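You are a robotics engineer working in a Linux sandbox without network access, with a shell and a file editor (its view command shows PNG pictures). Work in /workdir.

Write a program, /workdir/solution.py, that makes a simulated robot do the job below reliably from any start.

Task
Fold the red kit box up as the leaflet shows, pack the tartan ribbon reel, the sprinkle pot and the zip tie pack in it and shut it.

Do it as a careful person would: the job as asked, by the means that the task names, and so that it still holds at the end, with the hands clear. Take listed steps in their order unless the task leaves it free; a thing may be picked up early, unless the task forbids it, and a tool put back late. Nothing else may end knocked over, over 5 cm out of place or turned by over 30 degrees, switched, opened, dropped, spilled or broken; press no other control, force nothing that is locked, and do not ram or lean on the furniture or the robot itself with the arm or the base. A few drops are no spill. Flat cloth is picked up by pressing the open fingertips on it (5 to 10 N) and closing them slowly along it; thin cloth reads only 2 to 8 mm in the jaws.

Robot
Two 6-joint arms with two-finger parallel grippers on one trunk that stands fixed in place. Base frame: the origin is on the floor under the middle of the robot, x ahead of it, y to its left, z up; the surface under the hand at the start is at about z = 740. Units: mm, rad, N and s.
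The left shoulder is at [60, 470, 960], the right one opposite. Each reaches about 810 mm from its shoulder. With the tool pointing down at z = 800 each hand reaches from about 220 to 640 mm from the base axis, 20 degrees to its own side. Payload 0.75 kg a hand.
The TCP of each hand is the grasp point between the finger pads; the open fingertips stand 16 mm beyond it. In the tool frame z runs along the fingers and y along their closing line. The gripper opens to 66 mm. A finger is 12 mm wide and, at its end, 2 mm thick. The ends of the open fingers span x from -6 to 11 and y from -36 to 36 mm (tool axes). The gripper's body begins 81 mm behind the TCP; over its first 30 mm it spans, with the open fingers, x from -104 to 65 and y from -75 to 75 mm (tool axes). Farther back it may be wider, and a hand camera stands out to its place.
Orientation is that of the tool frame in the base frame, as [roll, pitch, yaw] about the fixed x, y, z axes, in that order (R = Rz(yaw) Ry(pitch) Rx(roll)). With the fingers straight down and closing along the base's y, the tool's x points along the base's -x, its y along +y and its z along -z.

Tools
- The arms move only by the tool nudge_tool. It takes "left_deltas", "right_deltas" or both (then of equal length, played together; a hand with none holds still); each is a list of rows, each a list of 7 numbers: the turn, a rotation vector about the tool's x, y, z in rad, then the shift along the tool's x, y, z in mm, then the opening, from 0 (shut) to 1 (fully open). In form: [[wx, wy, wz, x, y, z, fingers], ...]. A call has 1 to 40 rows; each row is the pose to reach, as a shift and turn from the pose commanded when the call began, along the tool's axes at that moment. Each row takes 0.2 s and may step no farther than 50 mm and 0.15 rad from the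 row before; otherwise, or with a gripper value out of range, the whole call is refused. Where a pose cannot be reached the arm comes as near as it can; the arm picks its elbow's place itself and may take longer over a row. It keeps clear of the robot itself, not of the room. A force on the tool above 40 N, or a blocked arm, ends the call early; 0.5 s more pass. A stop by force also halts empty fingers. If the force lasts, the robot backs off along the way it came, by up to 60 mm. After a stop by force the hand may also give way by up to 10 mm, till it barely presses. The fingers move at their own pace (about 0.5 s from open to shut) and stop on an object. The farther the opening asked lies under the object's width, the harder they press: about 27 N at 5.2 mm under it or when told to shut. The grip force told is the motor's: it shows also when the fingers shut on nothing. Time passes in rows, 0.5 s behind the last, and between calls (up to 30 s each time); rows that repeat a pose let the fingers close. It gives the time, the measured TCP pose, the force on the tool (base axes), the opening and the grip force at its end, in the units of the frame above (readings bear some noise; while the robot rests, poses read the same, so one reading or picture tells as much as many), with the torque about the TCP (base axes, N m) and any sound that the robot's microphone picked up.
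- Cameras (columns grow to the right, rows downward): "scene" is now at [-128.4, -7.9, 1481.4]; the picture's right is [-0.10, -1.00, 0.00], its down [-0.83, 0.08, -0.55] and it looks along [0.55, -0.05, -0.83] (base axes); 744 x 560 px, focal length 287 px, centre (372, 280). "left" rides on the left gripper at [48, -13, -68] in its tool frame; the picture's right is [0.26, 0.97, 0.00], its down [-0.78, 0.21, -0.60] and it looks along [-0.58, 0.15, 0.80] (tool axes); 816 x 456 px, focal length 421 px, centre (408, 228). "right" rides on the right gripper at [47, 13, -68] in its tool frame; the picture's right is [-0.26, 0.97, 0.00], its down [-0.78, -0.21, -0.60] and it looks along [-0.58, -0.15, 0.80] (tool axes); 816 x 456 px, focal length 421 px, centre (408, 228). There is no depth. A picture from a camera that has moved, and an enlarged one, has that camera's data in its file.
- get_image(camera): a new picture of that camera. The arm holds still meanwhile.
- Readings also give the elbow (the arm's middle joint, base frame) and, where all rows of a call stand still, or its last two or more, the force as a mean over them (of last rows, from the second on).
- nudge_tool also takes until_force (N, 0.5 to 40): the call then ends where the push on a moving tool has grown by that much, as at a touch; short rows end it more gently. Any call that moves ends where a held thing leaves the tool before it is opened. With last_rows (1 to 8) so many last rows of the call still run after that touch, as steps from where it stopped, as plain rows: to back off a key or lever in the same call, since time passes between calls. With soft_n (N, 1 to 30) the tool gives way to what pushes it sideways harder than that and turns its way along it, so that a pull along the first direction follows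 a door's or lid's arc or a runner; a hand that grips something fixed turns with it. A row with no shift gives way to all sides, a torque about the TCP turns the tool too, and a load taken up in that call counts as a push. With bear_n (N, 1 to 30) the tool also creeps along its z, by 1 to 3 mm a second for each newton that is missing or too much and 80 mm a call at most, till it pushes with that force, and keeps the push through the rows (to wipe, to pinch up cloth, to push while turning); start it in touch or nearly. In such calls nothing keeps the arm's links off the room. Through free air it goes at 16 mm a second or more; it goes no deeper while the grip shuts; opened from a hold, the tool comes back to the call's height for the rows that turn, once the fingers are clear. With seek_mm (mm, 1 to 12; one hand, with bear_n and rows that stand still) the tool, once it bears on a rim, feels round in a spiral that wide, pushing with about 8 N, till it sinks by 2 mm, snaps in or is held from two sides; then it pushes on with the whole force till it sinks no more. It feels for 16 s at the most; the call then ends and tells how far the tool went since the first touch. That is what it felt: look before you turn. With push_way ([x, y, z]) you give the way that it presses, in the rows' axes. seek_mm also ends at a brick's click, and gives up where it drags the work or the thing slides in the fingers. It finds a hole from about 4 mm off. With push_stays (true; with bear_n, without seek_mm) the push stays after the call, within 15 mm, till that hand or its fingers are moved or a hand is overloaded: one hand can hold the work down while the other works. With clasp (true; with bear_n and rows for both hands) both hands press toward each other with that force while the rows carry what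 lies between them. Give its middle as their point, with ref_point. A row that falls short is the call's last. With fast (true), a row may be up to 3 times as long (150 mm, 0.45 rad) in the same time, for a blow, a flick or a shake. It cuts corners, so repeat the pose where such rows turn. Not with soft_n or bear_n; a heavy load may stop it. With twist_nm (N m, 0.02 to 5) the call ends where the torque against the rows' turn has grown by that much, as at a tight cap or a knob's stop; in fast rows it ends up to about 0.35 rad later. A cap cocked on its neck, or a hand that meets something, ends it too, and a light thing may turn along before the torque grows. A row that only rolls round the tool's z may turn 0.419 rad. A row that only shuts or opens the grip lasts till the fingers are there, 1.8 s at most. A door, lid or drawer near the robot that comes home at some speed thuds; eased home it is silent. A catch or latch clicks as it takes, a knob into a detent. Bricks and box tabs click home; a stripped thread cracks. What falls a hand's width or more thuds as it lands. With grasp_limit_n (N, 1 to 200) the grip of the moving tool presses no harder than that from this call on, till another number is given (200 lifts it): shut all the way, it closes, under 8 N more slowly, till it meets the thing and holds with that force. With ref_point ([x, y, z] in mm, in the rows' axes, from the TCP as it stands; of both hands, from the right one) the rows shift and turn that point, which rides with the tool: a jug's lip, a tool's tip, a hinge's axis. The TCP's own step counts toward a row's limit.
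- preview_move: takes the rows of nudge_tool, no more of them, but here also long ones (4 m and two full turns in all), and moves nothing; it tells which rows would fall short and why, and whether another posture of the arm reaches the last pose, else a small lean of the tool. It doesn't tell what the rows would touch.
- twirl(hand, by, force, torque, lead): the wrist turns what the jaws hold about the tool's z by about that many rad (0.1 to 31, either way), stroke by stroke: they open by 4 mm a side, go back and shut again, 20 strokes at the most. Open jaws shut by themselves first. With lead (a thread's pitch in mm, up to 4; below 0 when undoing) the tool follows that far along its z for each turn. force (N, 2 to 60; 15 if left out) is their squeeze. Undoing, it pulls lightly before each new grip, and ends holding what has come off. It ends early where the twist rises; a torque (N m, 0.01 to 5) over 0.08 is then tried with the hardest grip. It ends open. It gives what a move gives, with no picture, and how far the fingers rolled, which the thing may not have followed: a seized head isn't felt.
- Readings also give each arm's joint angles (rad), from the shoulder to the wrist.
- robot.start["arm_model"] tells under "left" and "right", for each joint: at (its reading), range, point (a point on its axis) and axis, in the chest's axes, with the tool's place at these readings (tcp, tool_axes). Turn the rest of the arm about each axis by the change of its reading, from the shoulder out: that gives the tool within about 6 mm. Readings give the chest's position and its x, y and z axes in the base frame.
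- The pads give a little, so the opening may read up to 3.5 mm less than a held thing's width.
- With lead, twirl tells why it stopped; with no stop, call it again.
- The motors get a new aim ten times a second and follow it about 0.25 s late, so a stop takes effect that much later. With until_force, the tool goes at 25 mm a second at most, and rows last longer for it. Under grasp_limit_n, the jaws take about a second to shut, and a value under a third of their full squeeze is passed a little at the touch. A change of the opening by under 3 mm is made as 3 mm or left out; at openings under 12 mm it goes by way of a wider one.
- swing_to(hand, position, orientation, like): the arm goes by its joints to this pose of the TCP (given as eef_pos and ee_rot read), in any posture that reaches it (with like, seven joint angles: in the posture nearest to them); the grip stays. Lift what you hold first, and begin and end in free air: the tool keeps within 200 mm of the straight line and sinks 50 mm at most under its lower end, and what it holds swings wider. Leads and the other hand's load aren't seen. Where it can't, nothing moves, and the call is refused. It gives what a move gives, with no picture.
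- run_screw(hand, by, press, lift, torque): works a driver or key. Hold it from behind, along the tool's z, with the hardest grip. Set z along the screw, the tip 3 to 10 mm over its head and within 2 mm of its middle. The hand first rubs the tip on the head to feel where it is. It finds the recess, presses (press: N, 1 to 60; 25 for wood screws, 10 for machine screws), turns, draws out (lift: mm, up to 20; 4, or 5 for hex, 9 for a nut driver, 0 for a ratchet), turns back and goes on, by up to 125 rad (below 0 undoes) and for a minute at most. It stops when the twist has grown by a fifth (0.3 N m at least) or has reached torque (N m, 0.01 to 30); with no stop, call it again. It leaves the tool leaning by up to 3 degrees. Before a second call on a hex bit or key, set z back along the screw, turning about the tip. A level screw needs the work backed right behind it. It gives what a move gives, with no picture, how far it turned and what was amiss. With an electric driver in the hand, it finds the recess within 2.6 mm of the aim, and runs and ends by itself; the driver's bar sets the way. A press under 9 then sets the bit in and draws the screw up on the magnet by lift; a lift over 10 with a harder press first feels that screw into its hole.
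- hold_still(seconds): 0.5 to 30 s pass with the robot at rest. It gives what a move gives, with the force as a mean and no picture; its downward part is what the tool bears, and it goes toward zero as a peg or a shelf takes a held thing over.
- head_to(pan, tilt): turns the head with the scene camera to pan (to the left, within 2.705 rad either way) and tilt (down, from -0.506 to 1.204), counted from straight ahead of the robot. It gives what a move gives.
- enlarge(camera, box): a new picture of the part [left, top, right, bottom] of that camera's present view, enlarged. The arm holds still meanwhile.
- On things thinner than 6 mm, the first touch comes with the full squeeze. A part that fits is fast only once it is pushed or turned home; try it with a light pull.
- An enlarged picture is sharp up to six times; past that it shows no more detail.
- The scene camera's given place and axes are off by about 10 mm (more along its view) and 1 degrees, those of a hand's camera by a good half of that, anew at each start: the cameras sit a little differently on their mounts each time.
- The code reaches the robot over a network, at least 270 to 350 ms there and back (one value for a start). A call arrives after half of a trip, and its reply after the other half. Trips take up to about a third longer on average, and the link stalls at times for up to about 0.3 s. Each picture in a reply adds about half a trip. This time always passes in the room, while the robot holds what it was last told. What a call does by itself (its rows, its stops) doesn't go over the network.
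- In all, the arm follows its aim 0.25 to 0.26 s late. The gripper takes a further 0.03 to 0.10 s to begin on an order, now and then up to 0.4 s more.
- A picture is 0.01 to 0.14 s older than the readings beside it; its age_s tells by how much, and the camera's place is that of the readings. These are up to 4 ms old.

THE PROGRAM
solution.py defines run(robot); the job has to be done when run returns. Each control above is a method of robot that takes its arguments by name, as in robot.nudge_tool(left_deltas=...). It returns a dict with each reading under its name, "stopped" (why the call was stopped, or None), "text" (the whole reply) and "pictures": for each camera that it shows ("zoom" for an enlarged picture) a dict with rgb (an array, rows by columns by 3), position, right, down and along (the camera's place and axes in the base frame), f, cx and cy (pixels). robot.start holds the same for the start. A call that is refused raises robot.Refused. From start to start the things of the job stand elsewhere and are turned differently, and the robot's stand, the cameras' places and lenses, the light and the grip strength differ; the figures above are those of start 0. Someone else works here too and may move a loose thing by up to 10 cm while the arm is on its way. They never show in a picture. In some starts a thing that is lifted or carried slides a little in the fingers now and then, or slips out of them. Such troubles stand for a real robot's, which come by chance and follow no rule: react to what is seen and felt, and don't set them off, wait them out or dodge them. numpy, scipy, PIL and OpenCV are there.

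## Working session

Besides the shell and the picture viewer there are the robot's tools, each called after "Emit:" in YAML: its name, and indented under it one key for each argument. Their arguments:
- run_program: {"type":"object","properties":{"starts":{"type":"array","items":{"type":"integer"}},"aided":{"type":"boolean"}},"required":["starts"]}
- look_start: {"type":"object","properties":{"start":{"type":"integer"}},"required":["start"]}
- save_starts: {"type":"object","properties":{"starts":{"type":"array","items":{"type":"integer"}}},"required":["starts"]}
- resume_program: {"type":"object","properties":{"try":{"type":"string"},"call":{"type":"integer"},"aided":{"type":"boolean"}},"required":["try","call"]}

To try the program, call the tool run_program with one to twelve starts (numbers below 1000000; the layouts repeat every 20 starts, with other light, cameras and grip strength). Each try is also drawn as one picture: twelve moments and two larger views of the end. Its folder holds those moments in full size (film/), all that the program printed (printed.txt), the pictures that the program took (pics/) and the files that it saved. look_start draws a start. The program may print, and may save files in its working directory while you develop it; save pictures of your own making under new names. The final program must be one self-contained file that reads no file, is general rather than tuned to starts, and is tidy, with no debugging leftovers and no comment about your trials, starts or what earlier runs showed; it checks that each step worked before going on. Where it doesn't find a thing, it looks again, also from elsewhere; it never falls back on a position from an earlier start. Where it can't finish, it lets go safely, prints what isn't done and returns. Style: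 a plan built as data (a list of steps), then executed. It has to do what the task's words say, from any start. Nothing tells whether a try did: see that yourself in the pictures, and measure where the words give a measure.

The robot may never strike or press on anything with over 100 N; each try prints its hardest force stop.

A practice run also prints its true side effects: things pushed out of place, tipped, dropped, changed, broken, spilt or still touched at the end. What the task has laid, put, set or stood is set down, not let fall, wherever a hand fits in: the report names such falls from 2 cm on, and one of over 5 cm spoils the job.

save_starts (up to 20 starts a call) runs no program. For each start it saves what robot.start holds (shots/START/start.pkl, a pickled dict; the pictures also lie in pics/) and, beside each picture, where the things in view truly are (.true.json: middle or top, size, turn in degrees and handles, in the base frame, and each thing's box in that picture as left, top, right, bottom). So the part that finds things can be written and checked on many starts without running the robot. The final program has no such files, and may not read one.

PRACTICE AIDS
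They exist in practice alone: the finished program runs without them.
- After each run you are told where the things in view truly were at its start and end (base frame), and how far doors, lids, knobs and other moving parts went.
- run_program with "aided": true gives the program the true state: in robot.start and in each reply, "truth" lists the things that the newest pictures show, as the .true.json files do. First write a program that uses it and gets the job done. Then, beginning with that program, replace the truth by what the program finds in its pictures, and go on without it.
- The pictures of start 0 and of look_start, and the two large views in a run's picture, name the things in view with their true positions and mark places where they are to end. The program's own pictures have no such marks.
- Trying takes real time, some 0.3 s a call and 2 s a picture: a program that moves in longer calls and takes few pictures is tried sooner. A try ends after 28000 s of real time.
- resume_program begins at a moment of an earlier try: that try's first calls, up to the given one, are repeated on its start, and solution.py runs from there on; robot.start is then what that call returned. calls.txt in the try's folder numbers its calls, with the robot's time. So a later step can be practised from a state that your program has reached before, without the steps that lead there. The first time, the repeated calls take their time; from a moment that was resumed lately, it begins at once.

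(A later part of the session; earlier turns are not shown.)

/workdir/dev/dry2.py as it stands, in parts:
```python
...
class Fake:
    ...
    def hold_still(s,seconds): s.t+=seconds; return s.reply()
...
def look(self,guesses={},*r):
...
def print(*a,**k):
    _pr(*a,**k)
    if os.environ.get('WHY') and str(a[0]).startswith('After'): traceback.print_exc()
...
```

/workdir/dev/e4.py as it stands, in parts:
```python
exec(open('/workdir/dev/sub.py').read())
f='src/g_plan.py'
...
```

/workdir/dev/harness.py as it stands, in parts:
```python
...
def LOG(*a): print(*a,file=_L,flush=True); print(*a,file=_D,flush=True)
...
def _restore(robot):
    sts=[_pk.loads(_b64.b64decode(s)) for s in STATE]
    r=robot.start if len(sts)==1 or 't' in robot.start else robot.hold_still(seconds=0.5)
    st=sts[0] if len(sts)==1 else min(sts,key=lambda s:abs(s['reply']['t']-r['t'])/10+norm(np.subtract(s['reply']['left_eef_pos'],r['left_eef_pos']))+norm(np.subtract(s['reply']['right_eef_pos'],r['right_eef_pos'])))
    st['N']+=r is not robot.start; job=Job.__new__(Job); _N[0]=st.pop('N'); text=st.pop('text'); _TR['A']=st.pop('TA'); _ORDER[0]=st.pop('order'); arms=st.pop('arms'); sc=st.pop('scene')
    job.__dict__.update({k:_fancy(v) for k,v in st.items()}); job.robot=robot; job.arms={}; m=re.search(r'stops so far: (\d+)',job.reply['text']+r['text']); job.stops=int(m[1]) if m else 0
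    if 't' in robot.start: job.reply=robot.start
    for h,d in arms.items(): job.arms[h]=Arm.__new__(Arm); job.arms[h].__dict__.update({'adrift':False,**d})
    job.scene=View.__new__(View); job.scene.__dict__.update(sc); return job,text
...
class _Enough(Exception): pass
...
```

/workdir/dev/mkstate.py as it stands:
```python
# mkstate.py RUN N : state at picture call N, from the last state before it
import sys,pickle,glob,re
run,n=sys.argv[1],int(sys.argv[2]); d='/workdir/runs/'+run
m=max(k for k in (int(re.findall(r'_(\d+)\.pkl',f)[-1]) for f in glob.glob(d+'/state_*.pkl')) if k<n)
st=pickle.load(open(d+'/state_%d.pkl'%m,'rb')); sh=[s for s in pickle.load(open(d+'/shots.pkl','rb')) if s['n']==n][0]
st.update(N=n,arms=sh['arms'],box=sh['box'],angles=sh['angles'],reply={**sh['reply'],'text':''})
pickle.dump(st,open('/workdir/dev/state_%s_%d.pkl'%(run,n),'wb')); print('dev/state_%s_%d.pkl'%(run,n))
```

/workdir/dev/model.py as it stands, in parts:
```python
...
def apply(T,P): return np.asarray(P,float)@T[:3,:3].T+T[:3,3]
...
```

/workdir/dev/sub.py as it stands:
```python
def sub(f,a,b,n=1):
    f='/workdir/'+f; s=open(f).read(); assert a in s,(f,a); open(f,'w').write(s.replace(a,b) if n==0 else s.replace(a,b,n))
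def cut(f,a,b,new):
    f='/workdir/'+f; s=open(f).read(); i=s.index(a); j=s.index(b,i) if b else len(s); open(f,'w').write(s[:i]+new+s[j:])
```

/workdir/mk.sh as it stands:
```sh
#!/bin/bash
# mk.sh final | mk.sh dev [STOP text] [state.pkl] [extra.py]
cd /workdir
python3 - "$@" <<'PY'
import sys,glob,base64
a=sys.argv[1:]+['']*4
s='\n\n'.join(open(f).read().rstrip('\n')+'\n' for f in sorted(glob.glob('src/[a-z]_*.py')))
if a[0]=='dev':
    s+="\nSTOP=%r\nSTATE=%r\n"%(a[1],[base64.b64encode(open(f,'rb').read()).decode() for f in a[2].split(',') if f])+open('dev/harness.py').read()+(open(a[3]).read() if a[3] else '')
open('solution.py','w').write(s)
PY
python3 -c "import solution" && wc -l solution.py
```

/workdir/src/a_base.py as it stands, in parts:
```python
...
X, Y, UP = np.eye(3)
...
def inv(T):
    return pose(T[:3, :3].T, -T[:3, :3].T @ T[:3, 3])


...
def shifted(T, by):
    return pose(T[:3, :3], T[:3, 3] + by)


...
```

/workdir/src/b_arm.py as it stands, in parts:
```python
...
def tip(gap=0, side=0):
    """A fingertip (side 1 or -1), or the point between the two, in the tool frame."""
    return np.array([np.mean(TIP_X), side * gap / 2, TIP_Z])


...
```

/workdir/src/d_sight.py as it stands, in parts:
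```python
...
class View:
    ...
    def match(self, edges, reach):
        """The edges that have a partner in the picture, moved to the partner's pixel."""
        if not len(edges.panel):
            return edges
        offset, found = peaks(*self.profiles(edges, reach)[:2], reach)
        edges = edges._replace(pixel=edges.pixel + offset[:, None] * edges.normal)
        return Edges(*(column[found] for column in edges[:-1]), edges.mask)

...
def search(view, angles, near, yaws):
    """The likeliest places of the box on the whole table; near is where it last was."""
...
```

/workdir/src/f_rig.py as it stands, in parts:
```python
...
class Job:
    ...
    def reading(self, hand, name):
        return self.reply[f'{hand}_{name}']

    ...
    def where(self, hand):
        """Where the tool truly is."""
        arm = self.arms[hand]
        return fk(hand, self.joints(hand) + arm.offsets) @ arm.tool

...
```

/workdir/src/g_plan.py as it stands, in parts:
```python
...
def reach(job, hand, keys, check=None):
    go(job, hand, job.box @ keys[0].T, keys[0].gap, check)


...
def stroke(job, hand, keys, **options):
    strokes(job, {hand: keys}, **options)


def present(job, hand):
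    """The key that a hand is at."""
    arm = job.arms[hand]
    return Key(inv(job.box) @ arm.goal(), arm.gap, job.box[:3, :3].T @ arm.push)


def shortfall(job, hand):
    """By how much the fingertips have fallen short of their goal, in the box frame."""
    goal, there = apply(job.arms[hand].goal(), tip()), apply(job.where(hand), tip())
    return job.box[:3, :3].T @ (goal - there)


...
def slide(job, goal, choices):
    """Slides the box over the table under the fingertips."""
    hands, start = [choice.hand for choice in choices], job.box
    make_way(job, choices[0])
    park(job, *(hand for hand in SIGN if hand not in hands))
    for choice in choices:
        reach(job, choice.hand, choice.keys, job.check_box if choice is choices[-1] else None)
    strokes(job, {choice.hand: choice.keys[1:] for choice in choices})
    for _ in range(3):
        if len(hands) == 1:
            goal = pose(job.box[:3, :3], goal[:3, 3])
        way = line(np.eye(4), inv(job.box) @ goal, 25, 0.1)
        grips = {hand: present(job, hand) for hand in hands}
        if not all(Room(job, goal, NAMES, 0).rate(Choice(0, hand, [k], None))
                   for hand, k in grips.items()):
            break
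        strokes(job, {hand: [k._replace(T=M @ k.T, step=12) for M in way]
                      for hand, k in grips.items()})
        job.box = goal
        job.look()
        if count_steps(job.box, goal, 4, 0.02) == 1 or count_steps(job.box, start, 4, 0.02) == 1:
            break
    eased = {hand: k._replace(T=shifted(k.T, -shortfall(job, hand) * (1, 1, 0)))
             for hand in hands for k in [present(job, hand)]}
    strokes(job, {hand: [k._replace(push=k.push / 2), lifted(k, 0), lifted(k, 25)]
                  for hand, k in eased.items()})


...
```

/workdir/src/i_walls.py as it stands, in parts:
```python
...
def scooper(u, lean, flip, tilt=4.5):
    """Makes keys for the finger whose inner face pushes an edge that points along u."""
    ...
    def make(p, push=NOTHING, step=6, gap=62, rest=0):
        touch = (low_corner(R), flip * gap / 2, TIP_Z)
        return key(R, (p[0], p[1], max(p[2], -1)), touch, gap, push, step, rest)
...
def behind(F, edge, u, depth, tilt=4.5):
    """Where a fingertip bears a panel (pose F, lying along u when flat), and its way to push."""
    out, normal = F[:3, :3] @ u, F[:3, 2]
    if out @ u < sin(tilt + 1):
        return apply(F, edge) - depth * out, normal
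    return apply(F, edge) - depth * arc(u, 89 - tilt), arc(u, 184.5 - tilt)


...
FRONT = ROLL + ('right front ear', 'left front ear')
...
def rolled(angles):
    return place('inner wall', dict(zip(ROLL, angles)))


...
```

```bash
cd /workdir && awk '/RAISE THE FRONT WALL try 0/{on=1} on' runs/102_start123/detail.txt | sed -n '6,17p' | cut -c1-215; echo; awk '/RAISE THE FRONT WALL try 3/{on=1} on' runs/102_start123/detail.txt | sed -n '9,28p' | cut -c1-115; for f in runs/102_start*/log.txt runs/089_start*/log.txt; do echo ${f:5:12} $(awk '/RAISE THE FRONT WALL try 0/{on=1} /TUCK THE/{exit} on' $f | grep -E "plan|fw=" | sed -E 's/.*plan [0-9]+ l [0-9.]+ (\S+).*/\1/; s/.*look [0-9]+ ([0-9]+ -[0-9]+).* fw=([-0-9]+)\/.*/\1:\2/' | uniq | tail -4); done
```

```text
  look 278 339 -173 182.1 err 1.9 3.1 0.5 
279 nudg t746 | l28 at 1 -187 51 short -1 -0 1 push 0 0 0 F 2 -4 4 gap 62 grip 0.0 | r0 at -3 65 4 short -2 -2 0 push 0 0 -19 F -2 -4 24 gap 59 grip 0.1
280 nudg t749 | l13 at 3 -177 12 short -3 -1 -1 push -0 10 -3 F 4 -15 6 gap 63 grip 5.1 | r13 at -3 65 3 short -2 -2 1 push 0 -6 -19 F 2 6 21 gap 60 grip 1.0
281 nudg t750 | l2 at 2 -176 17 short -2 -2 -1 push 0 12 5 F 3 -15 -7 gap 64 grip 6.8 | r2 at -3 65 3 short -2 -2 1 push -0 -7 -19 F 2 11 24 gap 60 grip 1.8
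282 nudg t752 | l3 at 0 -174 28 short -0 -3 -5 push -0 11 4 F 3 -15 -6 gap 64 grip 6.4 | r3 at -3 66 4 short -2 -3 0 push 0 -6 -19 F 2 11 26 gap 60 grip 2.7
283 nudg t753 | l3 at 3 -160 47 short -3 -15 -15 push 0 10 4 F -0 -1 -7 gap 62 grip 0.1 | r3 at -3 66 4 short -2 -3 0 push 0 -6 -19 F 2 6 29 gap 60 grip 2.5
284 nudg t755 | l5 at 1 -161 52 short -1 -8 -9 push 0 5 3 F 6 -12 2 gap 62 grip 0.1 | r5 at -3 66 4 short -2 -3 0 push -0 -3 -19 F -0 1 26 gap 60 grip 2.8
285 nudg t758 | l7 at 2 -152 68 short -2 -7 -8 push -0 5 2 F 7 -13 0 gap 62 grip 0.1 | r7 at -3 65 4 short -2 -3 0 push -0 -3 -19 F -1 1 25 gap 60 grip 2.7
286 nudg t764 | l29 at 1 -190 60 short -1 -1 2 push 0 0 0 F -7 11 -4 gap 62 grip 0.0 | r29 at -3 66 4 short -2 -3 0 push 0 0 -19 F 1 -1 28 gap 60 grip 0.8
  look 287 341 -174 181.5 err 1.9 3.3 0.5 fw=-1/0 wt=2/-0
288 nudg t766 | l2 at -0 -187 52 short 0 -1 -0 push 0 0 0 F 6 -9 4 gap 62 grip 0.1 | r0 at -3 65 4 short -2 -3 0 push 0 0 -19 F 1 -0 27 gap 60 grip 0.8
289 nudg t770 | l13 at 3 -178 12 short -3 -1 -1 push -0 10 -3 F 7 -19 10 gap 64 grip 4.8 | r13 at -3 65 4 short -2 -3 0 push 0 -6 -19 F 4 11 24 gap 60 grip 0.5

377 nudg t967 | l29 at -0 -191 54 short 0 1 2 push 0 0 0 F 2 -0 2 gap 62 grip 0.1 | r0 at -3 67 4 short -2 -2 0 pus
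378 nudg t970 | l13 at 3 -178 16 short -3 -2 -2 push -0 10 -3 F 9 -20 11 gap 63 grip 3.1 | r13 at -3 67 4 short -2 
379 nudg t972 | l2 at -1 -174 27 short 1 -5 -8 push -0 13 7 F 3 -16 -6 gap 64 grip 6.5 | r2 at -3 68 4 short -2 -3 
380 nudg t973 | l3 at -1 -171 38 short 1 -8 -11 push 0 12 7 F 3 -15 -4 gap 64 grip 4.8 | r3 at -3 68 4 short -2 -3 
381 nudg t974 | l3 at -1 -164 53 short 1 -12 -18 push 0 13 7 F 2 -12 -4 gap 63 grip 4.0 | r3 at -3 68 4 short -2 -3
382 nudg t976 | l5 at -1 -156 66 short 1 -14 -19 push 0 14 6 F 1 -7 -4 gap 62 grip 1.4 | r5 at -3 68 4 short -2 -2 
383 nudg t978 | l7 at 2 -150 74 short -2 -9 -10 push -0 5 3 F 9 -10 1 gap 62 grip 0.1 | r7 at -3 67 4 short -2 -2 0
384 nudg t985 | l29 at -0 -193 65 short 0 0 1 push 0 0 0 F -8 10 -4 gap 62 grip 0.0 | r29 at -3 67 4 short -2 -2 0 
  look 385 348 -182 176.7 err 1.9 2.9 0.6 fw=-1/0 wt=7/7
386 nudg t987 | l2 at -1 -190 57 short 1 0 -1 push 0 0 0 F 9 -8 3 gap 62 grip 0.0 | r0 at -4 64 4 short -2 -2 0 pus
387 nudg t991 | l13 at 6 -172 17 short -6 -8 -3 push -0 10 -3 F 8 -11 3 gap 62 grip 0.1 | r13 at -3 64 4 short -2 -
388 nudg t992 | l2 at 3 -172 27 short -3 -8 -8 push -0 5 4 F 2 -0 -7 gap 62 grip 0.2 | r2 at -3 64 4 short -2 -2 0 
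389 nudg t993 | l3 at 2 -171 34 short -2 -8 -6 push -0 5 3 F 0 -1 -6 gap 62 grip 0.2 | r3 at -3 64 4 short -2 -2 0 
390 nudg t995 | l3 at 1 -169 42 short -1 -7 -7 push 0 5 3 F 2 -2 -7 gap 62 grip 0.6 | r3 at -3 64 4 short -2 -2 0 p
391 nudg t997 | l5 at 1 -162 54 short -1 -8 -7 push -0 5 3 F 4 -6 -4 gap 62 grip 0.2 | r5 at -3 64 4 short -2 -2 0 
392 nudg t999 | l7 at 1 -153 70 short -1 -7 -6 push 0 5 3 F 9 -13 -0 gap 62 grip 0.7 | r7 at -3 64 4 short -2 -2 0 
393 nudg t1006 | l29 at 0 -192 64 short -0 -0 1 push 0 0 0 F -10 10 -5 gap 62 grip 0.0 | r29 at -3 64 4 short -2 -2
  look 394 348 -183 176.7 err 2.1 2.1 0.6 fw=34/34 wt=10/10
  look 395 348 -183 176.7 err 2.1 2.1 0.6 fw=34/34 wt=11/10
TUCK THE INNER WALL IN try 0 call 395 t 1006
102_start120 374 -65:-1 374 -68:-1 (53,0,1,(22,14,22)) 374 -69:33
102_start121 (0,0,1,(30,20,36)) 352 -199:-1 353 -200:-1 353 -201:35
102_start122 (0,0,1,(22,14,22)) 373 -77:-2 374 -77:31
102_start123 348 -179:-1 (0,0,1,(30,20,36)) 348 -182:-1 348 -183:34
102_start124 (0,0,1,(22,14,22)) 351 -164:-0 352 -165:34
102_start125 (0,0,1,(22,14,22)) 387 -138:-1 387 -138:33
102_start126 (20,0,-1,(22,14,22)) 357 -150:-1 358 -151:34 358 -151:33
102_start127 (20,0,1,(22,14,22)) 386 -92:-2 386 -93:33
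102_start128 351 -259:-1 352 -259:-1 (20,0,-1,(30,20,36)) 351 -260:34
102_start129 (20,0,-1,(22,14,22)) 383 -118:-2 383 -119:33
089_start101 351 -199:-1 352 -200:-1 352 -200:33 352 -200:34
089_start103 (0,0,-1,(22,14,22)) 356 -173:-1 357 -174:-2 358 -175:33
089_start104 (53,4,1,(22,14,22)) 351 -147:-1 351 -147:34
089_start105 (0,0,1,(22,14,22)) 385 -142:-2 386 -143:33
089_start106 (20,4,1,(22,14,22)) 353 -139:-1 353 -140:34
089_start108
089_start111 358 -142:-1 (20,0,-1,(22,14,22)) 358 -143:35 358 -143:34
089_start112 344 -220:-2 345 -221:-1 346 -221:34 345 -221:34
089_start117 (20,0,1,(22,14,22)) 350 -137:-1 352 -139:-1 352 -141:34
089_start119 (53,0,1,(30,20,36)) 353 -246:-1 353 -246:33
```

```bash
cd /workdir && cat > dev/scoops.py <<'EOF'
import re,glob,sys
for d in sorted(sum((glob.glob('runs/%s_start*'%r) for r in sys.argv[1:]),[])):
    L=open(d+'/detail.txt').read().split('\n'); on=False; cur=[]; tag=''
    for l in L:
        if l.startswith('RAISE THE FRONT'): on=True
        elif l.startswith('TUCK'): break
        if not on: continue
        m=re.match(r'  plan \d+ l [\d.]+ (\S+)',l)
        if m: tag=m[1]
        m=re.search(r'\| l(\d+) at (\S+) (\S+) (\S+) short (\S+) (\S+) (\S+) push (\S+) (\S+) (\S+) F (\S+) (\S+) (\S+) gap (\S+) grip (\S+)',l)
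        if m and float(m[9])>0: cur.append('%s,%s:%s/%.0f'%(m[3][2:],m[4],m[9],2*float(m[15])))
        m=re.match(r'  look \d+ (\d+) (\S+) .* fw.\S+/(\S+) wt.\S+/(\S+)',l)
        if m and cur: print(d[14:],m[2],tag.replace('(','').replace(')','')[:11],' '.join(cur),'->',m[3],m[4]); cur=[]
EOF
python3 dev/scoops.py 102 089
```

```text
101 -199 0,0,1,30,20 78,17:10/7 76,24:13/16 62,49:11/0 65,53:5/0 63,55:5/0 53,72:5/0 -> 0 -0
101 -200 0,0,1,30,20 79,17:10/7 76,25:13/15 73,38:11/11 66,53:12/8 59,64:12/6 44,80:11/0 -> 0 5
101 -200 0,0,1,30,20 77,17:10/5 63,41:13/2 69,40:5/1 68,46:5/2 65,52:5/0 55,69:5/2 -> 34 8
103 -173 0,0,-1,22,1 77,12:10/10 76,17:12/14 75,25:10/12 59,46:10/0 62,52:5/0 51,69:5/0 -> 1 -0
103 -174 0,0,-1,22,1 77,12:10/8 76,17:13/15 74,25:11/13 70,39:10/10 61,55:10/7 45,73:10/0 -> -0 4
103 -175 0,0,-1,22,1 77,12:10/7 75,18:13/16 67,35:11/5 63,45:12/4 64,50:5/1 53,66:5/2 -> 34 7
104 -147 53,4,1,22,1 80,12:10/9 79,14:12/16 77,22:10/12 65,43:9/0 62,53:5/0 53,67:5/0 -> 0 -0
104 -147 53,4,1,22,1 80,12:10/8 78,16:13/16 76,24:10/13 73,35:10/10 63,53:10/6 48,71:9/0 -> 0 6
104 -147 53,4,1,22,1 78,13:10/5 67,21:13/2 70,29:5/1 70,36:5/0 66,47:5/3 56,65:5/0 -> 33 10
105 -142 0,0,1,22,14 77,11:10/8 76,15:13/17 74,28:11/12 70,38:11/9 61,54:11/7 44,73:10/0 -> -0 5
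105 -143 0,0,1,22,14 76,12:10/8 74,20:13/14 67,35:12/6 62,46:13/5 54,60:13/2 53,65:5/2 -> 34 8
106 -139 20,4,1,22,1 78,12:10/7 76,20:13/15 73,30:11/12 68,42:11/12 58,58:11/5 44,73:10/0 -> -0 6
106 -140 20,4,1,22,1 76,12:10/6 60,34:13/3 67,32:5/1 68,38:5/2 63,50:5/2 54,64:5/1 -> 34 10
111 -141 20,0,-1,22, 77,12:10/11 77,17:11/13 75,28:10/12 59,47:10/0 61,54:5/0 51,67:5/0 -> 0 -0
111 -141 20,0,-1,22, 77,12:10/10 76,18:12/16 75,28:9/11 60,47:10/0 59,57:5/0 52,67:5/0 -> 0 -0
111 -142 20,0,-1,22, 77,12:10/10 76,17:12/14 74,27:10/11 68,41:11/10 59,57:11/6 44,71:10/0 -> -0 5
111 -143 20,0,-1,22, 76,13:10/7 67,29:13/4 68,32:5/0 68,38:5/1 64,52:5/2 55,64:5/2 -> 35 8
112 -220 53,0,-1,22, 81,12:10/9 79,14:12/15 78,23:10/14 61,47:9/0 64,49:5/0 53,66:5/0 -> -0 0
112 -221 53,0,-1,22, 81,12:10/8 79,16:13/15 78,24:11/14 73,38:9/10 64,53:10/7 48,71:9/0 -> -0 6
112 -221 53,0,-1,22, 79,12:10/7 66,24:13/3 70,30:5/1 70,37:5/1 66,47:5/1 56,64:5/1 -> 34 9
117 -137 20,0,1,22,1 77,13:10/9 75,17:12/15 74,27:10/11 58,47:11/0 61,54:5/0 51,67:5/0 -> 0 -0
117 -139 20,0,1,22,1 77,13:10/7 74,21:13/15 71,31:12/12 67,43:12/9 57,58:12/5 43,72:11/0 -> 0 5
117 -141 20,0,1,22,1 76,13:10/7 65,32:13/3 68,33:5/0 68,38:5/2 64,49:5/1 54,65:5/1 -> 34 8
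119 -246 53,0,1,30,2 82,15:10/8 81,18:12/20 80,26:10/15 75,40:8/12 63,60:8/6 49,77:7/0 -> 0 3
119 -246 53,0,1,30,2 77,18:10/1 75,22:5/0 73,33:5/1 70,42:5/0 64,53:5/3 55,70:5/2 -> 34 6
120 -65 53,0,1,22,1 81,12:10/10 80,14:12/17 80,19:9/12 65,40:9/0 63,47:5/0 53,65:5/0 -> 0 -0
120 -65 53,0,1,22,1 81,12:10/13 80,14:10/14 80,20:9/11 64,41:9/0 63,47:5/0 52,65:5/0 -> -0 0
120 -68 53,0,1,22,1 81,12:10/9 78,15:13/14 78,21:11/13 75,31:10/14 67,47:9/9 48,69:8/0 -> -0 10
120 -69 53,0,1,22,1 78,12:10/4 65,25:13/3 71,26:5/0 70,34:5/1 65,46:5/1 55,63:5/1 -> 33 13
121 -199 0,0,1,30,20 78,17:10/5 76,26:13/15 60,49:11/0 66,51:5/0 63,55:5/0 52,72:5/0 -> 0 -0
121 -200 0,0,1,30,20 78,17:10/7 76,23:13/16 73,37:10/10 66,52:11/8 59,63:11/5 44,80:11/0 -> -0 3
121 -201 0,0,1,30,20 78,17:10/6 65,41:13/4 68,42:5/1 68,48:5/2 65,53:5/1 55,69:5/2 -> 35 6
122 -77 0,0,1,22,14 77,14:10/9 76,16:12/14 74,26:11/12 70,38:12/9 59,55:12/6 42,74:11/0 -> 0 9
122 -77 0,0,1,22,14 74,14:10/6 70,25:13/3 68,29:5/1 68,35:5/1 63,47:5/1 54,66:5/2 -> 32 12
123 -174 0,0,-1,22,1 77,12:10/10 76,17:12/14 74,28:11/13 60,47:10/0 61,52:5/0 52,68:5/0 -> 0 -0
123 -174 0,0,-1,22,1 78,12:10/10 76,15:12/14 74,28:11/15 59,48:9/0 62,53:5/0 52,69:5/0 -> 0 -0
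123 -175 0,0,-1,22,1 77,12:10/11 77,15:11/14 70,32:10/0 65,43:5/0 62,52:5/0 51,68:5/0 -> 0 0
123 -176 0,0,-1,22,1 77,12:10/11 76,16:11/16 75,26:8/10 62,45:9/0 63,53:5/0 52,69:5/0 -> 0 -0
123 -176 0,0,-1,22,1 78,11:10/9 76,16:13/16 75,26:10/12 58,47:10/0 62,51:5/0 52,68:5/0 -> 0 -0
123 -176 0,0,-1,22,1 78,12:10/9 77,15:12/16 75,27:9/11 60,45:10/0 61,52:5/0 52,68:5/0 -> 0 -0
123 -177 0,0,-1,22,1 77,12:10/7 76,16:13/15 74,28:11/13 58,48:11/0 61,52:5/0 50,68:5/0 -> 1 -0
123 -178 0,0,-1,22,1 77,12:10/9 76,21:13/15 73,30:11/11 58,47:11/0 61,52:5/0 51,69:5/0 -> 0 -0
123 -179 0,0,-1,22,1 78,11:10/8 76,17:13/15 74,29:11/13 69,41:10/10 62,57:11/7 44,73:10/0 -> 1 0
123 -182 0,0,1,30,20 78,16:10/6 74,27:13/13 71,38:12/10 64,53:13/8 56,66:14/3 50,74:5/0 -> 0 7
123 -183 0,0,1,30,20 72,17:10/0 72,27:5/0 71,34:5/0 69,42:5/1 62,54:5/0 53,70:5/1 -> 34 10
124 -164 0,0,1,22,14 78,12:10/9 76,16:13/15 74,28:10/12 69,40:11/10 58,57:11/6 45,73:10/0 -> 0 7
124 -165 0,0,1,22,14 76,12:10/6 65,31:13/3 68,32:5/0 68,38:5/1 64,50:5/1 54,65:5/3 -> 34 10
125 -138 0,0,1,22,14 78,11:10/9 76,16:12/13 74,27:12/12 70,38:12/11 60,55:12/6 43,73:11/0 -> -0 7
125 -138 0,0,1,22,14 76,12:10/8 74,20:13/15 67,36:12/7 61,45:13/5 55,58:13/2 54,64:5/1 -> 34 11
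126 -150 20,0,-1,22, 77,13:10/9 76,17:13/17 74,27:10/11 69,39:11/9 59,57:11/5 45,73:10/0 -> 0 7
126 -151 20,0,-1,22, 75,13:10/6 69,26:13/1 69,31:5/0 68,38:5/1 63,49:5/1 54,65:5/2 -> 34 10
127 -92 20,0,1,22,1 78,11:10/8 77,17:13/15 75,27:11/12 71,39:11/11 62,54:11/6 45,74:10/0 -> -0 6
127 -93 20,0,1,22,1 77,11:10/7 71,25:13/8 59,38:15/4 66,38:5/1 64,47:5/1 53,67:5/1 -> 34 10
128 -259 20,0,-1,30, 79,17:10/9 78,20:12/14 63,49:10/0 67,47:5/0 62,58:5/0 52,74:5/0 -> 0 0
128 -259 20,0,-1,30, 80,17:10/7 78,20:13/16 63,47:10/0 69,46:5/0 63,57:5/0 52,74:5/0 -> -0 0
128 -259 20,0,-1,30, 80,17:10/9 79,21:12/15 77,30:11/14 70,47:9/8 60,63:9/0 52,73:5/0 -> 0 5
128 -260 20,0,-1,30, 77,17:10/4 74,25:5/3 73,34:5/1 70,44:5/1 65,54:5/1 55,71:5/2 -> 35 8
129 -118 20,0,-1,22, 79,12:10/10 77,16:12/15 75,26:10/10 71,38:11/11 59,56:11/6 45,71:10/0 -> 0 7
129 -119 20,0,-1,22, 77,12:10/8 63,30:13/3 67,30:5/0 67,36:5/0 64,47:5/0 54,65:5/0 -> 34 10
```

```bash
cd /workdir && python3 dev/mkstate.py 102_start123 278 && cat > dev/x_scoop.py <<'EOF'
def trial(job,x=0,flip=-1,tilts=(22,14,22),target=12,step=3,lagc=1,single=False,depths=(1,1,2),up=1.5,down=0.25,first=11):
    end=210.5 if 35<abs(x)<71 else 207.5; make=scooper(-Y,0,flip,tilts[0])
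    def at(angles,depth,push):
        tilt=np.interp(sum(angles),(0,44,96),tilts)
        point,way=behind(rolled(angles),(x,-end,0),-Y,depth+end-207.5,tilt)
        return scooper(-Y,0,flip,tilt)(point,push*way+min(push,up)*UP,step)
    come=[make((x,-end-9,40)),make((x,-end-9,-1),-3*UP,6,rest=1),make((x,-end,-1),first*(0.9*Y-down*UP),2)]
    reach(job,'left',come); stroke(job,'left',come[1:],braced=True); force=first; o=[]
    A=list(zip(((2,1,1),(4,4,3),(7,7,5)),depths))
    if single: stroke(job,'left',[at(a,d,target) for a,d in A],braced=True)
    else:
      for n,(a,d) in enumerate(A):
        borne=2*job.reading('left','grasp_force')
        force=force+np.clip(0.7*(target-borne),-3,3-n) if borne>4 else 5
        k,lag=at(a,d,force),max(0,shortfall(job,'left')[2])*lagc
        stroke(job,'left',[k._replace(T=shifted(k.T,lag*UP))],braced=True)
    b=2*job.reading('left','grasp_force'); z=apply(inv(job.box)@job.where('left'),tip())[2]
    k=present(job,'left'); stroke(job,'left',[k._replace(push=k.push/3),come[0]._replace(step=10)],braced=True)
    return '%.0f@%.0f'%(b,z)
def EXTRA(job):
    V=VARIANTS; R={k:[] for k in V}
    for r in range(4):
        for k,v in V.items():
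            try: R[k].append(trial(job,**v))
            except Stuck as e: R[k].append('x'); LOG(e)
        job.look({'front wall':(0,45),'wall top':(0,24)})
    for k in V: LOG('RES',k,*R[k])
    raise _Enough()
VARIANTS=dict(base={},f15=dict(target=15,first=13),f9=dict(target=9,first=8),slow=dict(step=1.2),const=dict(tilts=(22,22,22)),t30=dict(tilts=(30,20,36)),t14=dict(tilts=(14,8,22)),nolag=dict(lagc=0),single=dict(single=True),deep=dict(depths=(2,4,6)),noup=dict(up=0),down=dict(down=0.7))
EOF
./mk.sh dev "" dev/state_102_start123_278.pkl dev/x_scoop.py
```

```text
dev/state_102_start123_278.pkl
2458 solution.py
```

Emit:
resume_program:
  try: "102_start123"
  call: 278
  aided: true

```text
start 123: the program ran to its end; ended at 1251 s after 280 calls; force stops 1, the hardest at 40 N; side effects: kit box is still touched; picture: runs/104_start123/film.png
truly, at the start (base frame, mm): red kit box middle [358.0, -177.0, 741.0], turned 163.0 degrees; tartan ribbon reel middle [312.0, 148.0, 756.0], turned -91.0 degrees; red kit box inside top [358.0, -179.0, 743.0], turned 163.0 degrees; sprinkle pot middle [397.0, 147.0, 757.0], turned -91.0 degrees; zip tie pack middle [482.0, 145.0, 754.0], turned -91.0 degrees; red kit box right side middle [242.0, -141.0, 741.0], turned to 0.0 degrees (shut 90.0, open 0.0); red kit box front wall middle [396.0, -56.0, 741.0], turned to -0.0 degrees (shut 90.0, open 0.0); trims tray middle [402.0, 147.0, 746.0], turned -91.0 degrees; red kit box right front ear middle [280.0, -20.0, 741.0], turned to -0.0 degrees (shut 90.0, open 0.0); red kit box wall top middle [405.0, -28.0, 741.0], turned to -0.0 degrees (shut 90.0, open 0.0); red kit box inner wall middle [413.0, -1.0, 741.0], turned to 0.0 degrees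 (shut 90.0, open 0.0); red kit box left side middle [475.0, -214.0, 741.0], turned to 0.0 degrees (shut 90.0, open 0.0); red kit box back wall middle [321.0, -299.0, 741.0], turned to -0.0 degrees (shut 90.0, open 0.0); red kit box left front ear middle [513.0, -92.0, 741.0], turned to -0.0 degrees (shut 90.0, open 0.0); red kit box right back ear middle [204.0, -263.0, 741.0], turned to 0.0 degrees (shut 90.0, open 0.0); red kit box left back ear middle [438.0, -335.0, 741.0], turned to 0.0 degrees (shut 90.0, open 0.0)
truly, at the end (base frame, mm): red kit box middle [346.0, -226.0, 741.0], turned 180.0 degrees; tartan ribbon reel middle [312.0, 148.0, 756.0], turned -91.0 degrees; red kit box inside top [346.0, -228.0, 743.0], turned 180.0 degrees; sprinkle pot middle [397.0, 147.0, 757.0], turned -91.0 degrees; zip tie pack middle [482.0, 145.0, 754.0], turned -91.0 degrees; red kit box inner wall middle [347.0, -42.0, 742.0], turned to 0.2 degrees (shut 90.0, open 0.0); red kit box wall top middle [347.0, -70.0, 742.0], turned to 0.1 degrees (shut 90.0, open 0.0); red kit box right side middle [250.0, -226.0, 767.0], turned to 91.2 degrees (shut 90.0, open 0.0); red kit box right back ear middle [278.0, -326.0, 766.0], turned to 85.7 degrees (shut 90.0, open 0.0); red kit box front wall middle [347.0, -99.0, 742.0], turned to 0.3 degrees (shut 90.0, open 0.0); red kit box left side middle [442.0, -227.0, 767.0], turned to 91.7 degrees (shut 90.0, open 0.0); red kit box left back ear middle [413.0, -326.0, 766.0], turned to 87.7 degrees (shut 90.0, open 0.0); red kit box back wall middle [345.0, -354.0, 741.0], turned to 0.0 degrees (shut 90.0, open 0.0); red kit box right front ear middle [280.0, -125.0, 766.0], turned to 84.5 degrees (shut 90.0, open 0.0); red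 kit box left front ear middle [413.0, -128.0, 766.0], turned to 89.7 degrees (shut 90.0, open 0.0); trims tray middle [402.0, 147.0, 746.0], turned -91.0 degrees
truly, parts that move: red kit box right side turns from 90 (shut) to 0 (open) degrees: 0 at the start, 0 to 157.5 on the way, 91.2 at the end; red kit box front wall turns from 90 (shut) to 0 (open) degrees: -0 at the start, -0 to 7.5 on the way, 0.3 at the end; red kit box right front ear turns from 90 (shut) to 0 (open) degrees: -0 at the start, -63 to 135.7 on the way, 84.5 at the end; red kit box wall top turns from 90 (shut) to 0 (open) degrees: -0 at the start, -0.1 to 4.8 on the way, 0.1 at the end; red kit box inner wall turns from 90 (shut) to 0 (open) degrees: 0 at the start, 0 to 4.2 on the way, 0.2 at the end; red kit box left side turns from 90 (shut) to 0 (open) degrees: 0 at the start, 0 to 162.5 on the way, 91.7 at the end; red kit box back wall turns from 90 (shut) to 0 (open) degrees: -0 at the start, -0.2 to 0.2 on the way, 0 at the end; red kit box left front ear turns from 90 (shut) to 0 (open) degrees: -0 at the start, -78.8 to 98 on the way, 89.7 at the end
```

```bash
cd /workdir && cut -c1-200 runs/104_start123/log.txt
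```

```text
   # 279 a hand was blocked  [('l', [0.0, -186.0, 52.0]), ('r', [-3.0, 66.0, 4.0])]
a hand was blocked
   # 284 a hand was blocked stopped in row 2 (right hand): the force on the tool passed its limit at 40 N (the readings are from after the stop); the commanded pose is now the measured one [('l', [3.0
a hand was blocked
  look 345 345 -183 180.6 err 1.9 3.1 0.3 fw=-2/0 wt=3/0
  look 416 346 -196 180.3 err 2.2 3.1 0.4 fw=-2/0 wt=3/1
  look 487 346 -214 180.7 err 2.0 3.3 0.5 fw=-2/0 wt=3/0
  look 558 348 -223 180.2 err 2.6 3.2 0.6 fw=-1/0 wt=2/0
RES base x 0@47 0@45 0@41
RES f15 x 0@40 0@43 0@47
RES f9 0@45 0@39 0@43 0@43
RES slow 0@40 0@42 0@39 0@39
RES const 0@41 0@42 0@42 0@42
RES t30 0@45 0@43 0@45 0@44
RES t14 0@37 0@38 0@37 0@36
RES nolag 0@39 0@39 0@39 0@42
RES single 0@47 0@50 0@51 0@53
RES deep 0@37 0@38 0@38 0@35
RES noup 0@38 0@37 0@40 0@40
RES down 0@39 0@40 0@40 0@40
END 558 t 1251 cpu 5
```

```bash
cd /workdir && python3 - <<'EOF'
exec(open('/workdir/dev/sub.py').read())
sub('dev/harness.py',"r=robot.start if len(sts)==1 or 't' in robot.start else","r=robot.start if 't' in robot.start else")
sub('dev/x_scoop.py',"            except Stuck as e: R[k].append('x'); LOG(e)\n        job.look({'front wall':(0,45),'wall top':(0,24)})\n","            except Stuck as e: R[k].append('x'); LOG(e)\n            job.look()\n")
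sub('dev/x_scoop.py',"range(4)","range(3)")
EOF
./mk.sh dev "" dev/state_102_start123_278.pkl dev/x_scoop.py
```

```text
2458 solution.py
```

Emit:
resume_program:
  try: "102_start123"
  call: 278
  aided: true

```text
start 123: the program ran to its end; ended at 986 s after 145 calls; force stops 1, the hardest at 43 N; side effects: kit box is still touched; kit box right front ear is still touched; picture: runs/105_start123/film.png
truly, at the start (base frame, mm): red kit box middle [358.0, -177.0, 741.0], turned 163.0 degrees; tartan ribbon reel middle [312.0, 148.0, 756.0], turned -91.0 degrees; red kit box inside top [358.0, -179.0, 743.0], turned 163.0 degrees; sprinkle pot middle [397.0, 147.0, 757.0], turned -91.0 degrees; zip tie pack middle [482.0, 145.0, 754.0], turned -91.0 degrees; red kit box right side middle [242.0, -141.0, 741.0], turned to 0.0 degrees (shut 90.0, open 0.0); red kit box front wall middle [396.0, -56.0, 741.0], turned to -0.0 degrees (shut 90.0, open 0.0); trims tray middle [402.0, 147.0, 746.0], turned -91.0 degrees; red kit box right front ear middle [280.0, -20.0, 741.0], turned to -0.0 degrees (shut 90.0, open 0.0); red kit box wall top middle [405.0, -28.0, 741.0], turned to -0.0 degrees (shut 90.0, open 0.0); red kit box inner wall middle [413.0, -1.0, 741.0], turned to 0.0 degrees (shut 90.0, open 0.0); red kit box left side middle [475.0, -214.0, 741.0], turned to 0.0 degrees (shut 90.0, open 0.0); red kit box back wall middle [321.0, -299.0, 741.0], turned to -0.0 degrees (shut 90.0, open 0.0); red kit box left front ear middle [513.0, -92.0, 741.0], turned to -0.0 degrees (shut 90.0, open 0.0); red kit box right back ear middle [204.0, -263.0, 741.0], turned to 0.0 degrees (shut 90.0, open 0.0); red kit box left back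 ear middle [438.0, -335.0, 741.0], turned to 0.0 degrees (shut 90.0, open 0.0)
truly, at the end (base frame, mm): red kit box middle [349.0, -326.0, 741.0], turned -177.0 degrees; tartan ribbon reel middle [312.0, 148.0, 756.0], turned -91.0 degrees; sprinkle pot middle [397.0, 147.0, 757.0], turned -91.0 degrees; zip tie pack middle [482.0, 145.0, 754.0], turned -91.0 degrees; red kit box front wall middle [342.0, -199.0, 741.0], turned to -0.0 degrees (shut 90.0, open 0.0); red kit box inner wall middle [339.0, -142.0, 742.0], turned to 0.7 degrees (shut 90.0, open 0.0); red kit box right front ear middle [273.0, -221.0, 768.0], turned to 68.1 degrees (shut 90.0, open 0.0); red kit box wall top middle [341.0, -170.0, 742.0], turned to 0.6 degrees (shut 90.0, open 0.0); red kit box left front ear middle [410.0, -224.0, 766.0], turned to 89.4 degrees (shut 90.0, open 0.0); red kit box right side middle [252.0, -331.0, 767.0], turned to 87.8 degrees (shut 90.0, open 0.0); red kit box left side middle [445.0, -321.0, 767.0], turned to 91.7 degrees (shut 90.0, open 0.0); red kit box right back ear middle [286.0, -430.0, 768.0], turned to 85.5 degrees (shut 90.0, open 0.0); red kit box left back ear middle [422.0, -422.0, 766.0], turned to 87.5 degrees (shut 90.0, open 0.0); red kit box back wall middle [356.0, -453.0, 741.0], turned to 0.0 degrees (shut 90.0, open 0.0); trims tray middle [402.0, 147.0, 746.0], turned -91.0 degrees; red kit box lid middle [362.0, -575.0, 741.0], turned to -0.0 degrees (shut 90.0, open 0.0)
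truly, parts that move: red kit box right side turns from 90 (shut) to 0 (open) degrees: 0 at the start, 0 to 91.4 on the way, 87.8 at the end; red kit box front wall turns from 90 (shut) to 0 (open) degrees: -0 at the start, -0 to 14.2 on the way, -0 at the end; red kit box right front ear turns from 90 (shut) to 0 (open) degrees: -0 at the start, -0 to 84.9 on the way, 68.1 at the end; red kit box wall top turns from 90 (shut) to 0 (open) degrees: -0 at the start, -0.2 to 14.3 on the way, 0.6 at the end; red kit box inner wall turns from 90 (shut) to 0 (open) degrees: 0 at the start, 0 to 12.6 on the way, 0.7 at the end; red kit box left side turns from 90 (shut) to 0 (open) degrees: 0 at the start, 0 to 91.8 on the way, 91.7 at the end; red kit box back wall turns from 90 (shut) to 0 (open) degrees: -0 at the start, -0 to 0.1 on the way, 0 at the end; red kit box left front ear turns from 90 (shut) to 0 (open) degrees: -0 at the start, -0 to 90.3 on the way, 89.4 at the end
```

```bash
cd /workdir && grep -v "^  look" runs/105_start123/log.txt | cut -c1-200; grep "^  look" runs/105_start123/log.txt | awk 'NR%9==0'
```

```text
   # 279 a hand was blocked  [('l', [1.0, -187.0, 52.0]), ('r', [-3.0, 66.0, 4.0])]
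a hand was blocked
   # 284 a hand was blocked stopped in row 13 (right hand): the force on the tool passed its limit at 43 N (the readings are from after the stop); the commanded pose is now the measured one [('l', [2.
a hand was blocked
the left hand does not reach
the left hand does not reach
the left hand does not reach
the left hand does not reach
the left hand does not reach
the left hand does not reach
the left hand does not reach
the left hand does not reach
the left hand does not reach
the left hand does not reach
the left hand does not reach
the left hand does not reach
the left hand does not reach
the left hand does not reach
the left hand does not reach
the left hand does not reach
the left hand does not reach
the left hand does not reach
the left hand does not reach
the left hand does not reach
RES base x 0@42 x
RES f15 x 0@42 x
RES f9 0@39 x x
RES slow 0@42 x x
RES const 0@46 x x
RES t30 0@50 2@45 2@44
RES t14 0@37 x x
RES nolag 0@42 x x
RES single 3@46 x x
RES deep 0@37 x x
RES noup 0@39 x x
RES down 0@42 x x
END 423 t 985 cpu 8
  look 334 348 -256 181.7 err 2.6 2.7 0.5 
  look 384 353 -320 183.5 err 3.0 1.8 0.6 rs?92/87 rfe?86/64
  look 401 353 -320 183.5 err 3.1 1.9 0.5 rs?92/87 rfe?86/65
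  look 423 352 -324 183.8 err 2.2 2.1 0.7 rfe?86/68
```

```bash
cd /workdir && python3 - <<'EOF'
exec(open('/workdir/dev/sub.py').read())
sub('dev/harness.py',"r=robot.start if 't' in robot.start else robot.hold_still(seconds=0.5)","r=robot.hold_still(seconds=0.5)")
EOF
./mk.sh dev "" dev/state_102_start123_278.pkl dev/x_scoop.py; grep -n "_restore" -A8 dev/harness.py | head -12 | cut -c1-250
```

```text
2458 solution.py
69:def _restore(robot):
70-    sts=[_pk.loads(_b64.b64decode(s)) for s in STATE]
71-    r=robot.hold_still(seconds=0.5)
72-    st=sts[0] if len(sts)==1 else min(sts,key=lambda s:abs(s['reply']['t']-r['t'])/10+norm(np.subtract(s['reply']['left_eef_pos'],r['left_eef_pos']))+norm(np.subtract(s['reply']['right_eef_pos'],r['right_eef_pos'])))
73-    st['N']+=r is not robot.start; job=Job.__new__(Job); _N[0]=st.pop('N'); text=st.pop('text'); _TR['A']=st.pop('TA'); _ORDER[0]=st.pop('order'); arms=st.pop('arms'); sc=st.pop('scene')
74-    job.__dict__.update({k:_fancy(v) for k,v in st.items()}); job.robot=robot; job.arms={}; m=re.search(r'stops so far: (\d+)',job.reply['text']+r['text']); job.stops=int(m[1]) if m else 0
75-    if 't' in robot.start: job.reply=robot.start
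76-    for h,d in arms.items(): job.arms[h]=Arm.__new__(Arm); job.arms[h].__dict__.update({'adrift':False,**d})
77-    job.scene=View.__new__(View); job.scene.__dict__.update(sc); return job,text
--
91:        if STATE: job,text=_restore(robot)
92-        else: job,text=Job(robot),None
```

Emit:
resume_program:
  try: "102_start123"
  call: 278
  aided: true

```text
start 123: the program ran to its end; ended at 1154 s after 247 calls; force stops 0; side effects: kit box is still touched; picture: runs/106_start123/film.png
truly, at the start (base frame, mm): red kit box middle [358.0, -177.0, 741.0], turned 163.0 degrees; tartan ribbon reel middle [312.0, 148.0, 756.0], turned -91.0 degrees; red kit box inside top [358.0, -179.0, 743.0], turned 163.0 degrees; sprinkle pot middle [397.0, 147.0, 757.0], turned -91.0 degrees; zip tie pack middle [482.0, 145.0, 754.0], turned -91.0 degrees; red kit box right side middle [242.0, -141.0, 741.0], turned to 0.0 degrees (shut 90.0, open 0.0); red kit box front wall middle [396.0, -56.0, 741.0], turned to -0.0 degrees (shut 90.0, open 0.0); trims tray middle [402.0, 147.0, 746.0], turned -91.0 degrees; red kit box right front ear middle [280.0, -20.0, 741.0], turned to -0.0 degrees (shut 90.0, open 0.0); red kit box wall top middle [405.0, -28.0, 741.0], turned to -0.0 degrees (shut 90.0, open 0.0); red kit box inner wall middle [413.0, -1.0, 741.0], turned to 0.0 degrees (shut 90.0, open 0.0); red kit box left side middle [475.0, -214.0, 741.0], turned to 0.0 degrees (shut 90.0, open 0.0); red kit box back wall middle [321.0, -299.0, 741.0], turned to -0.0 degrees (shut 90.0, open 0.0); red kit box left front ear middle [513.0, -92.0, 741.0], turned to -0.0 degrees (shut 90.0, open 0.0); red kit box right back ear middle [204.0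, -263.0, 741.0], turned to 0.0 degrees (shut 90.0, open 0.0); red kit box left back ear middle [438.0, -335.0, 741.0], turned to 0.0 degrees (shut 90.0, open 0.0)
truly, at the end (base frame, mm): red kit box middle [342.0, -177.0, 741.0], turned 179.0 degrees; tartan ribbon reel middle [312.0, 148.0, 756.0], turned -91.0 degrees; red kit box inside top [342.0, -179.0, 743.0], turned 179.0 degrees; sprinkle pot middle [397.0, 147.0, 757.0], turned -91.0 degrees; zip tie pack middle [482.0, 145.0, 754.0], turned -91.0 degrees; red kit box inner wall middle [346.0, 6.0, 755.0], turned to 1.1 degrees (shut 90.0, open 0.0); red kit box back wall middle [340.0, -305.0, 741.0], turned to 0.0 degrees (shut 90.0, open 0.0); red kit box wall top middle [345.0, -22.0, 748.0], turned to 6.2 degrees (shut 90.0, open 0.0); red kit box right back ear middle [272.0, -276.0, 767.0], turned to 86.0 degrees (shut 90.0, open 0.0); red kit box left back ear middle [407.0, -278.0, 766.0], turned to 88.1 degrees (shut 90.0, open 0.0); red kit box front wall middle [345.0, -50.0, 745.0], turned to 6.7 degrees (shut 90.0, open 0.0); red kit box right side middle [246.0, -175.0, 767.0], turned to 90.6 degrees (shut 90.0, open 0.0); red kit box left side middle [438.0, -179.0, 767.0], turned to 91.7 degrees (shut 90.0, open 0.0); red kit box right front ear middle [277.0, -75.0, 767.0], turned to 85.1 degrees (shut 90.0, open 0.0); red kit box left front ear middle [411.0, -81.0, 766.0], turned to 90.1 degrees (shut 90.0, open 0.0); trims tray middle [402.0, 147.0, 746.0], turned -91.0 degrees
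truly, parts that move: red kit box right side turns from 90 (shut) to 0 (open) degrees: 0 at the start, 0 to 91.4 on the way, 90.6 at the end; red kit box front wall turns from 90 (shut) to 0 (open) degrees: -0 at the start, -0 to 21.1 on the way, 6.7 at the end; red kit box right front ear turns from 90 (shut) to 0 (open) degrees: -0 at the start, -0 to 85.2 on the way, 85.1 at the end; red kit box wall top turns from 90 (shut) to 0 (open) degrees: -0 at the start, -0.1 to 19.7 on the way, 6.2 at the end; red kit box inner wall turns from 90 (shut) to 0 (open) degrees: 0 at the start, -0.2 to 14.8 on the way, 1.1 at the end; red kit box left side turns from 90 (shut) to 0 (open) degrees: 0 at the start, 0 to 91.8 on the way, 91.7 at the end; red kit box back wall turns from 90 (shut) to 0 (open) degrees: -0 at the start, -0 to 0.1 on the way, 0 at the end; red kit box left front ear turns from 90 (shut) to 0 (open) degrees: -0 at the start, -0 to 90.3 on the way, 90.1 at the end
```

```bash
cd /workdir && grep -v "^  look" runs/106_start123/log.txt | uniq | cut -c1-200; grep "^  look" runs/106_start123/log.txt | awk 'NR%9==0'
```

```text
RES base 10@45 1@37 1@39
RES f15 8@48 0@45 0@39
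RES f9 3@42 1@37 0@39
RES slow 2@38 1@42 0@40
RES const 1@42 1@39 0@39
RES t30 0@39 1@41 0@42
RES t14 7@38 1@46 0@36
RES nolag 0@42 0@37 0@39
RES single 2@45 2@46 1@46
RES deep 2@36 1@36 0@36
RES noup 0@35 1@35 2@36
RES down 1@37 1@40 1@38
END 525 t 1154 cpu 8
  look 340 344 -176 179.8 err 2.2 3.1 0.5 wt=0/6
  look 403 344 -175 179.7 err 2.1 2.9 0.5 wt=0/6
  look 464 344 -174 179.5 err 2.1 2.8 0.4 fw=0/6 wt=0/6
  look 525 344 -174 179.3 err 2.2 2.7 0.4 fw=0/7 wt=0/6
```

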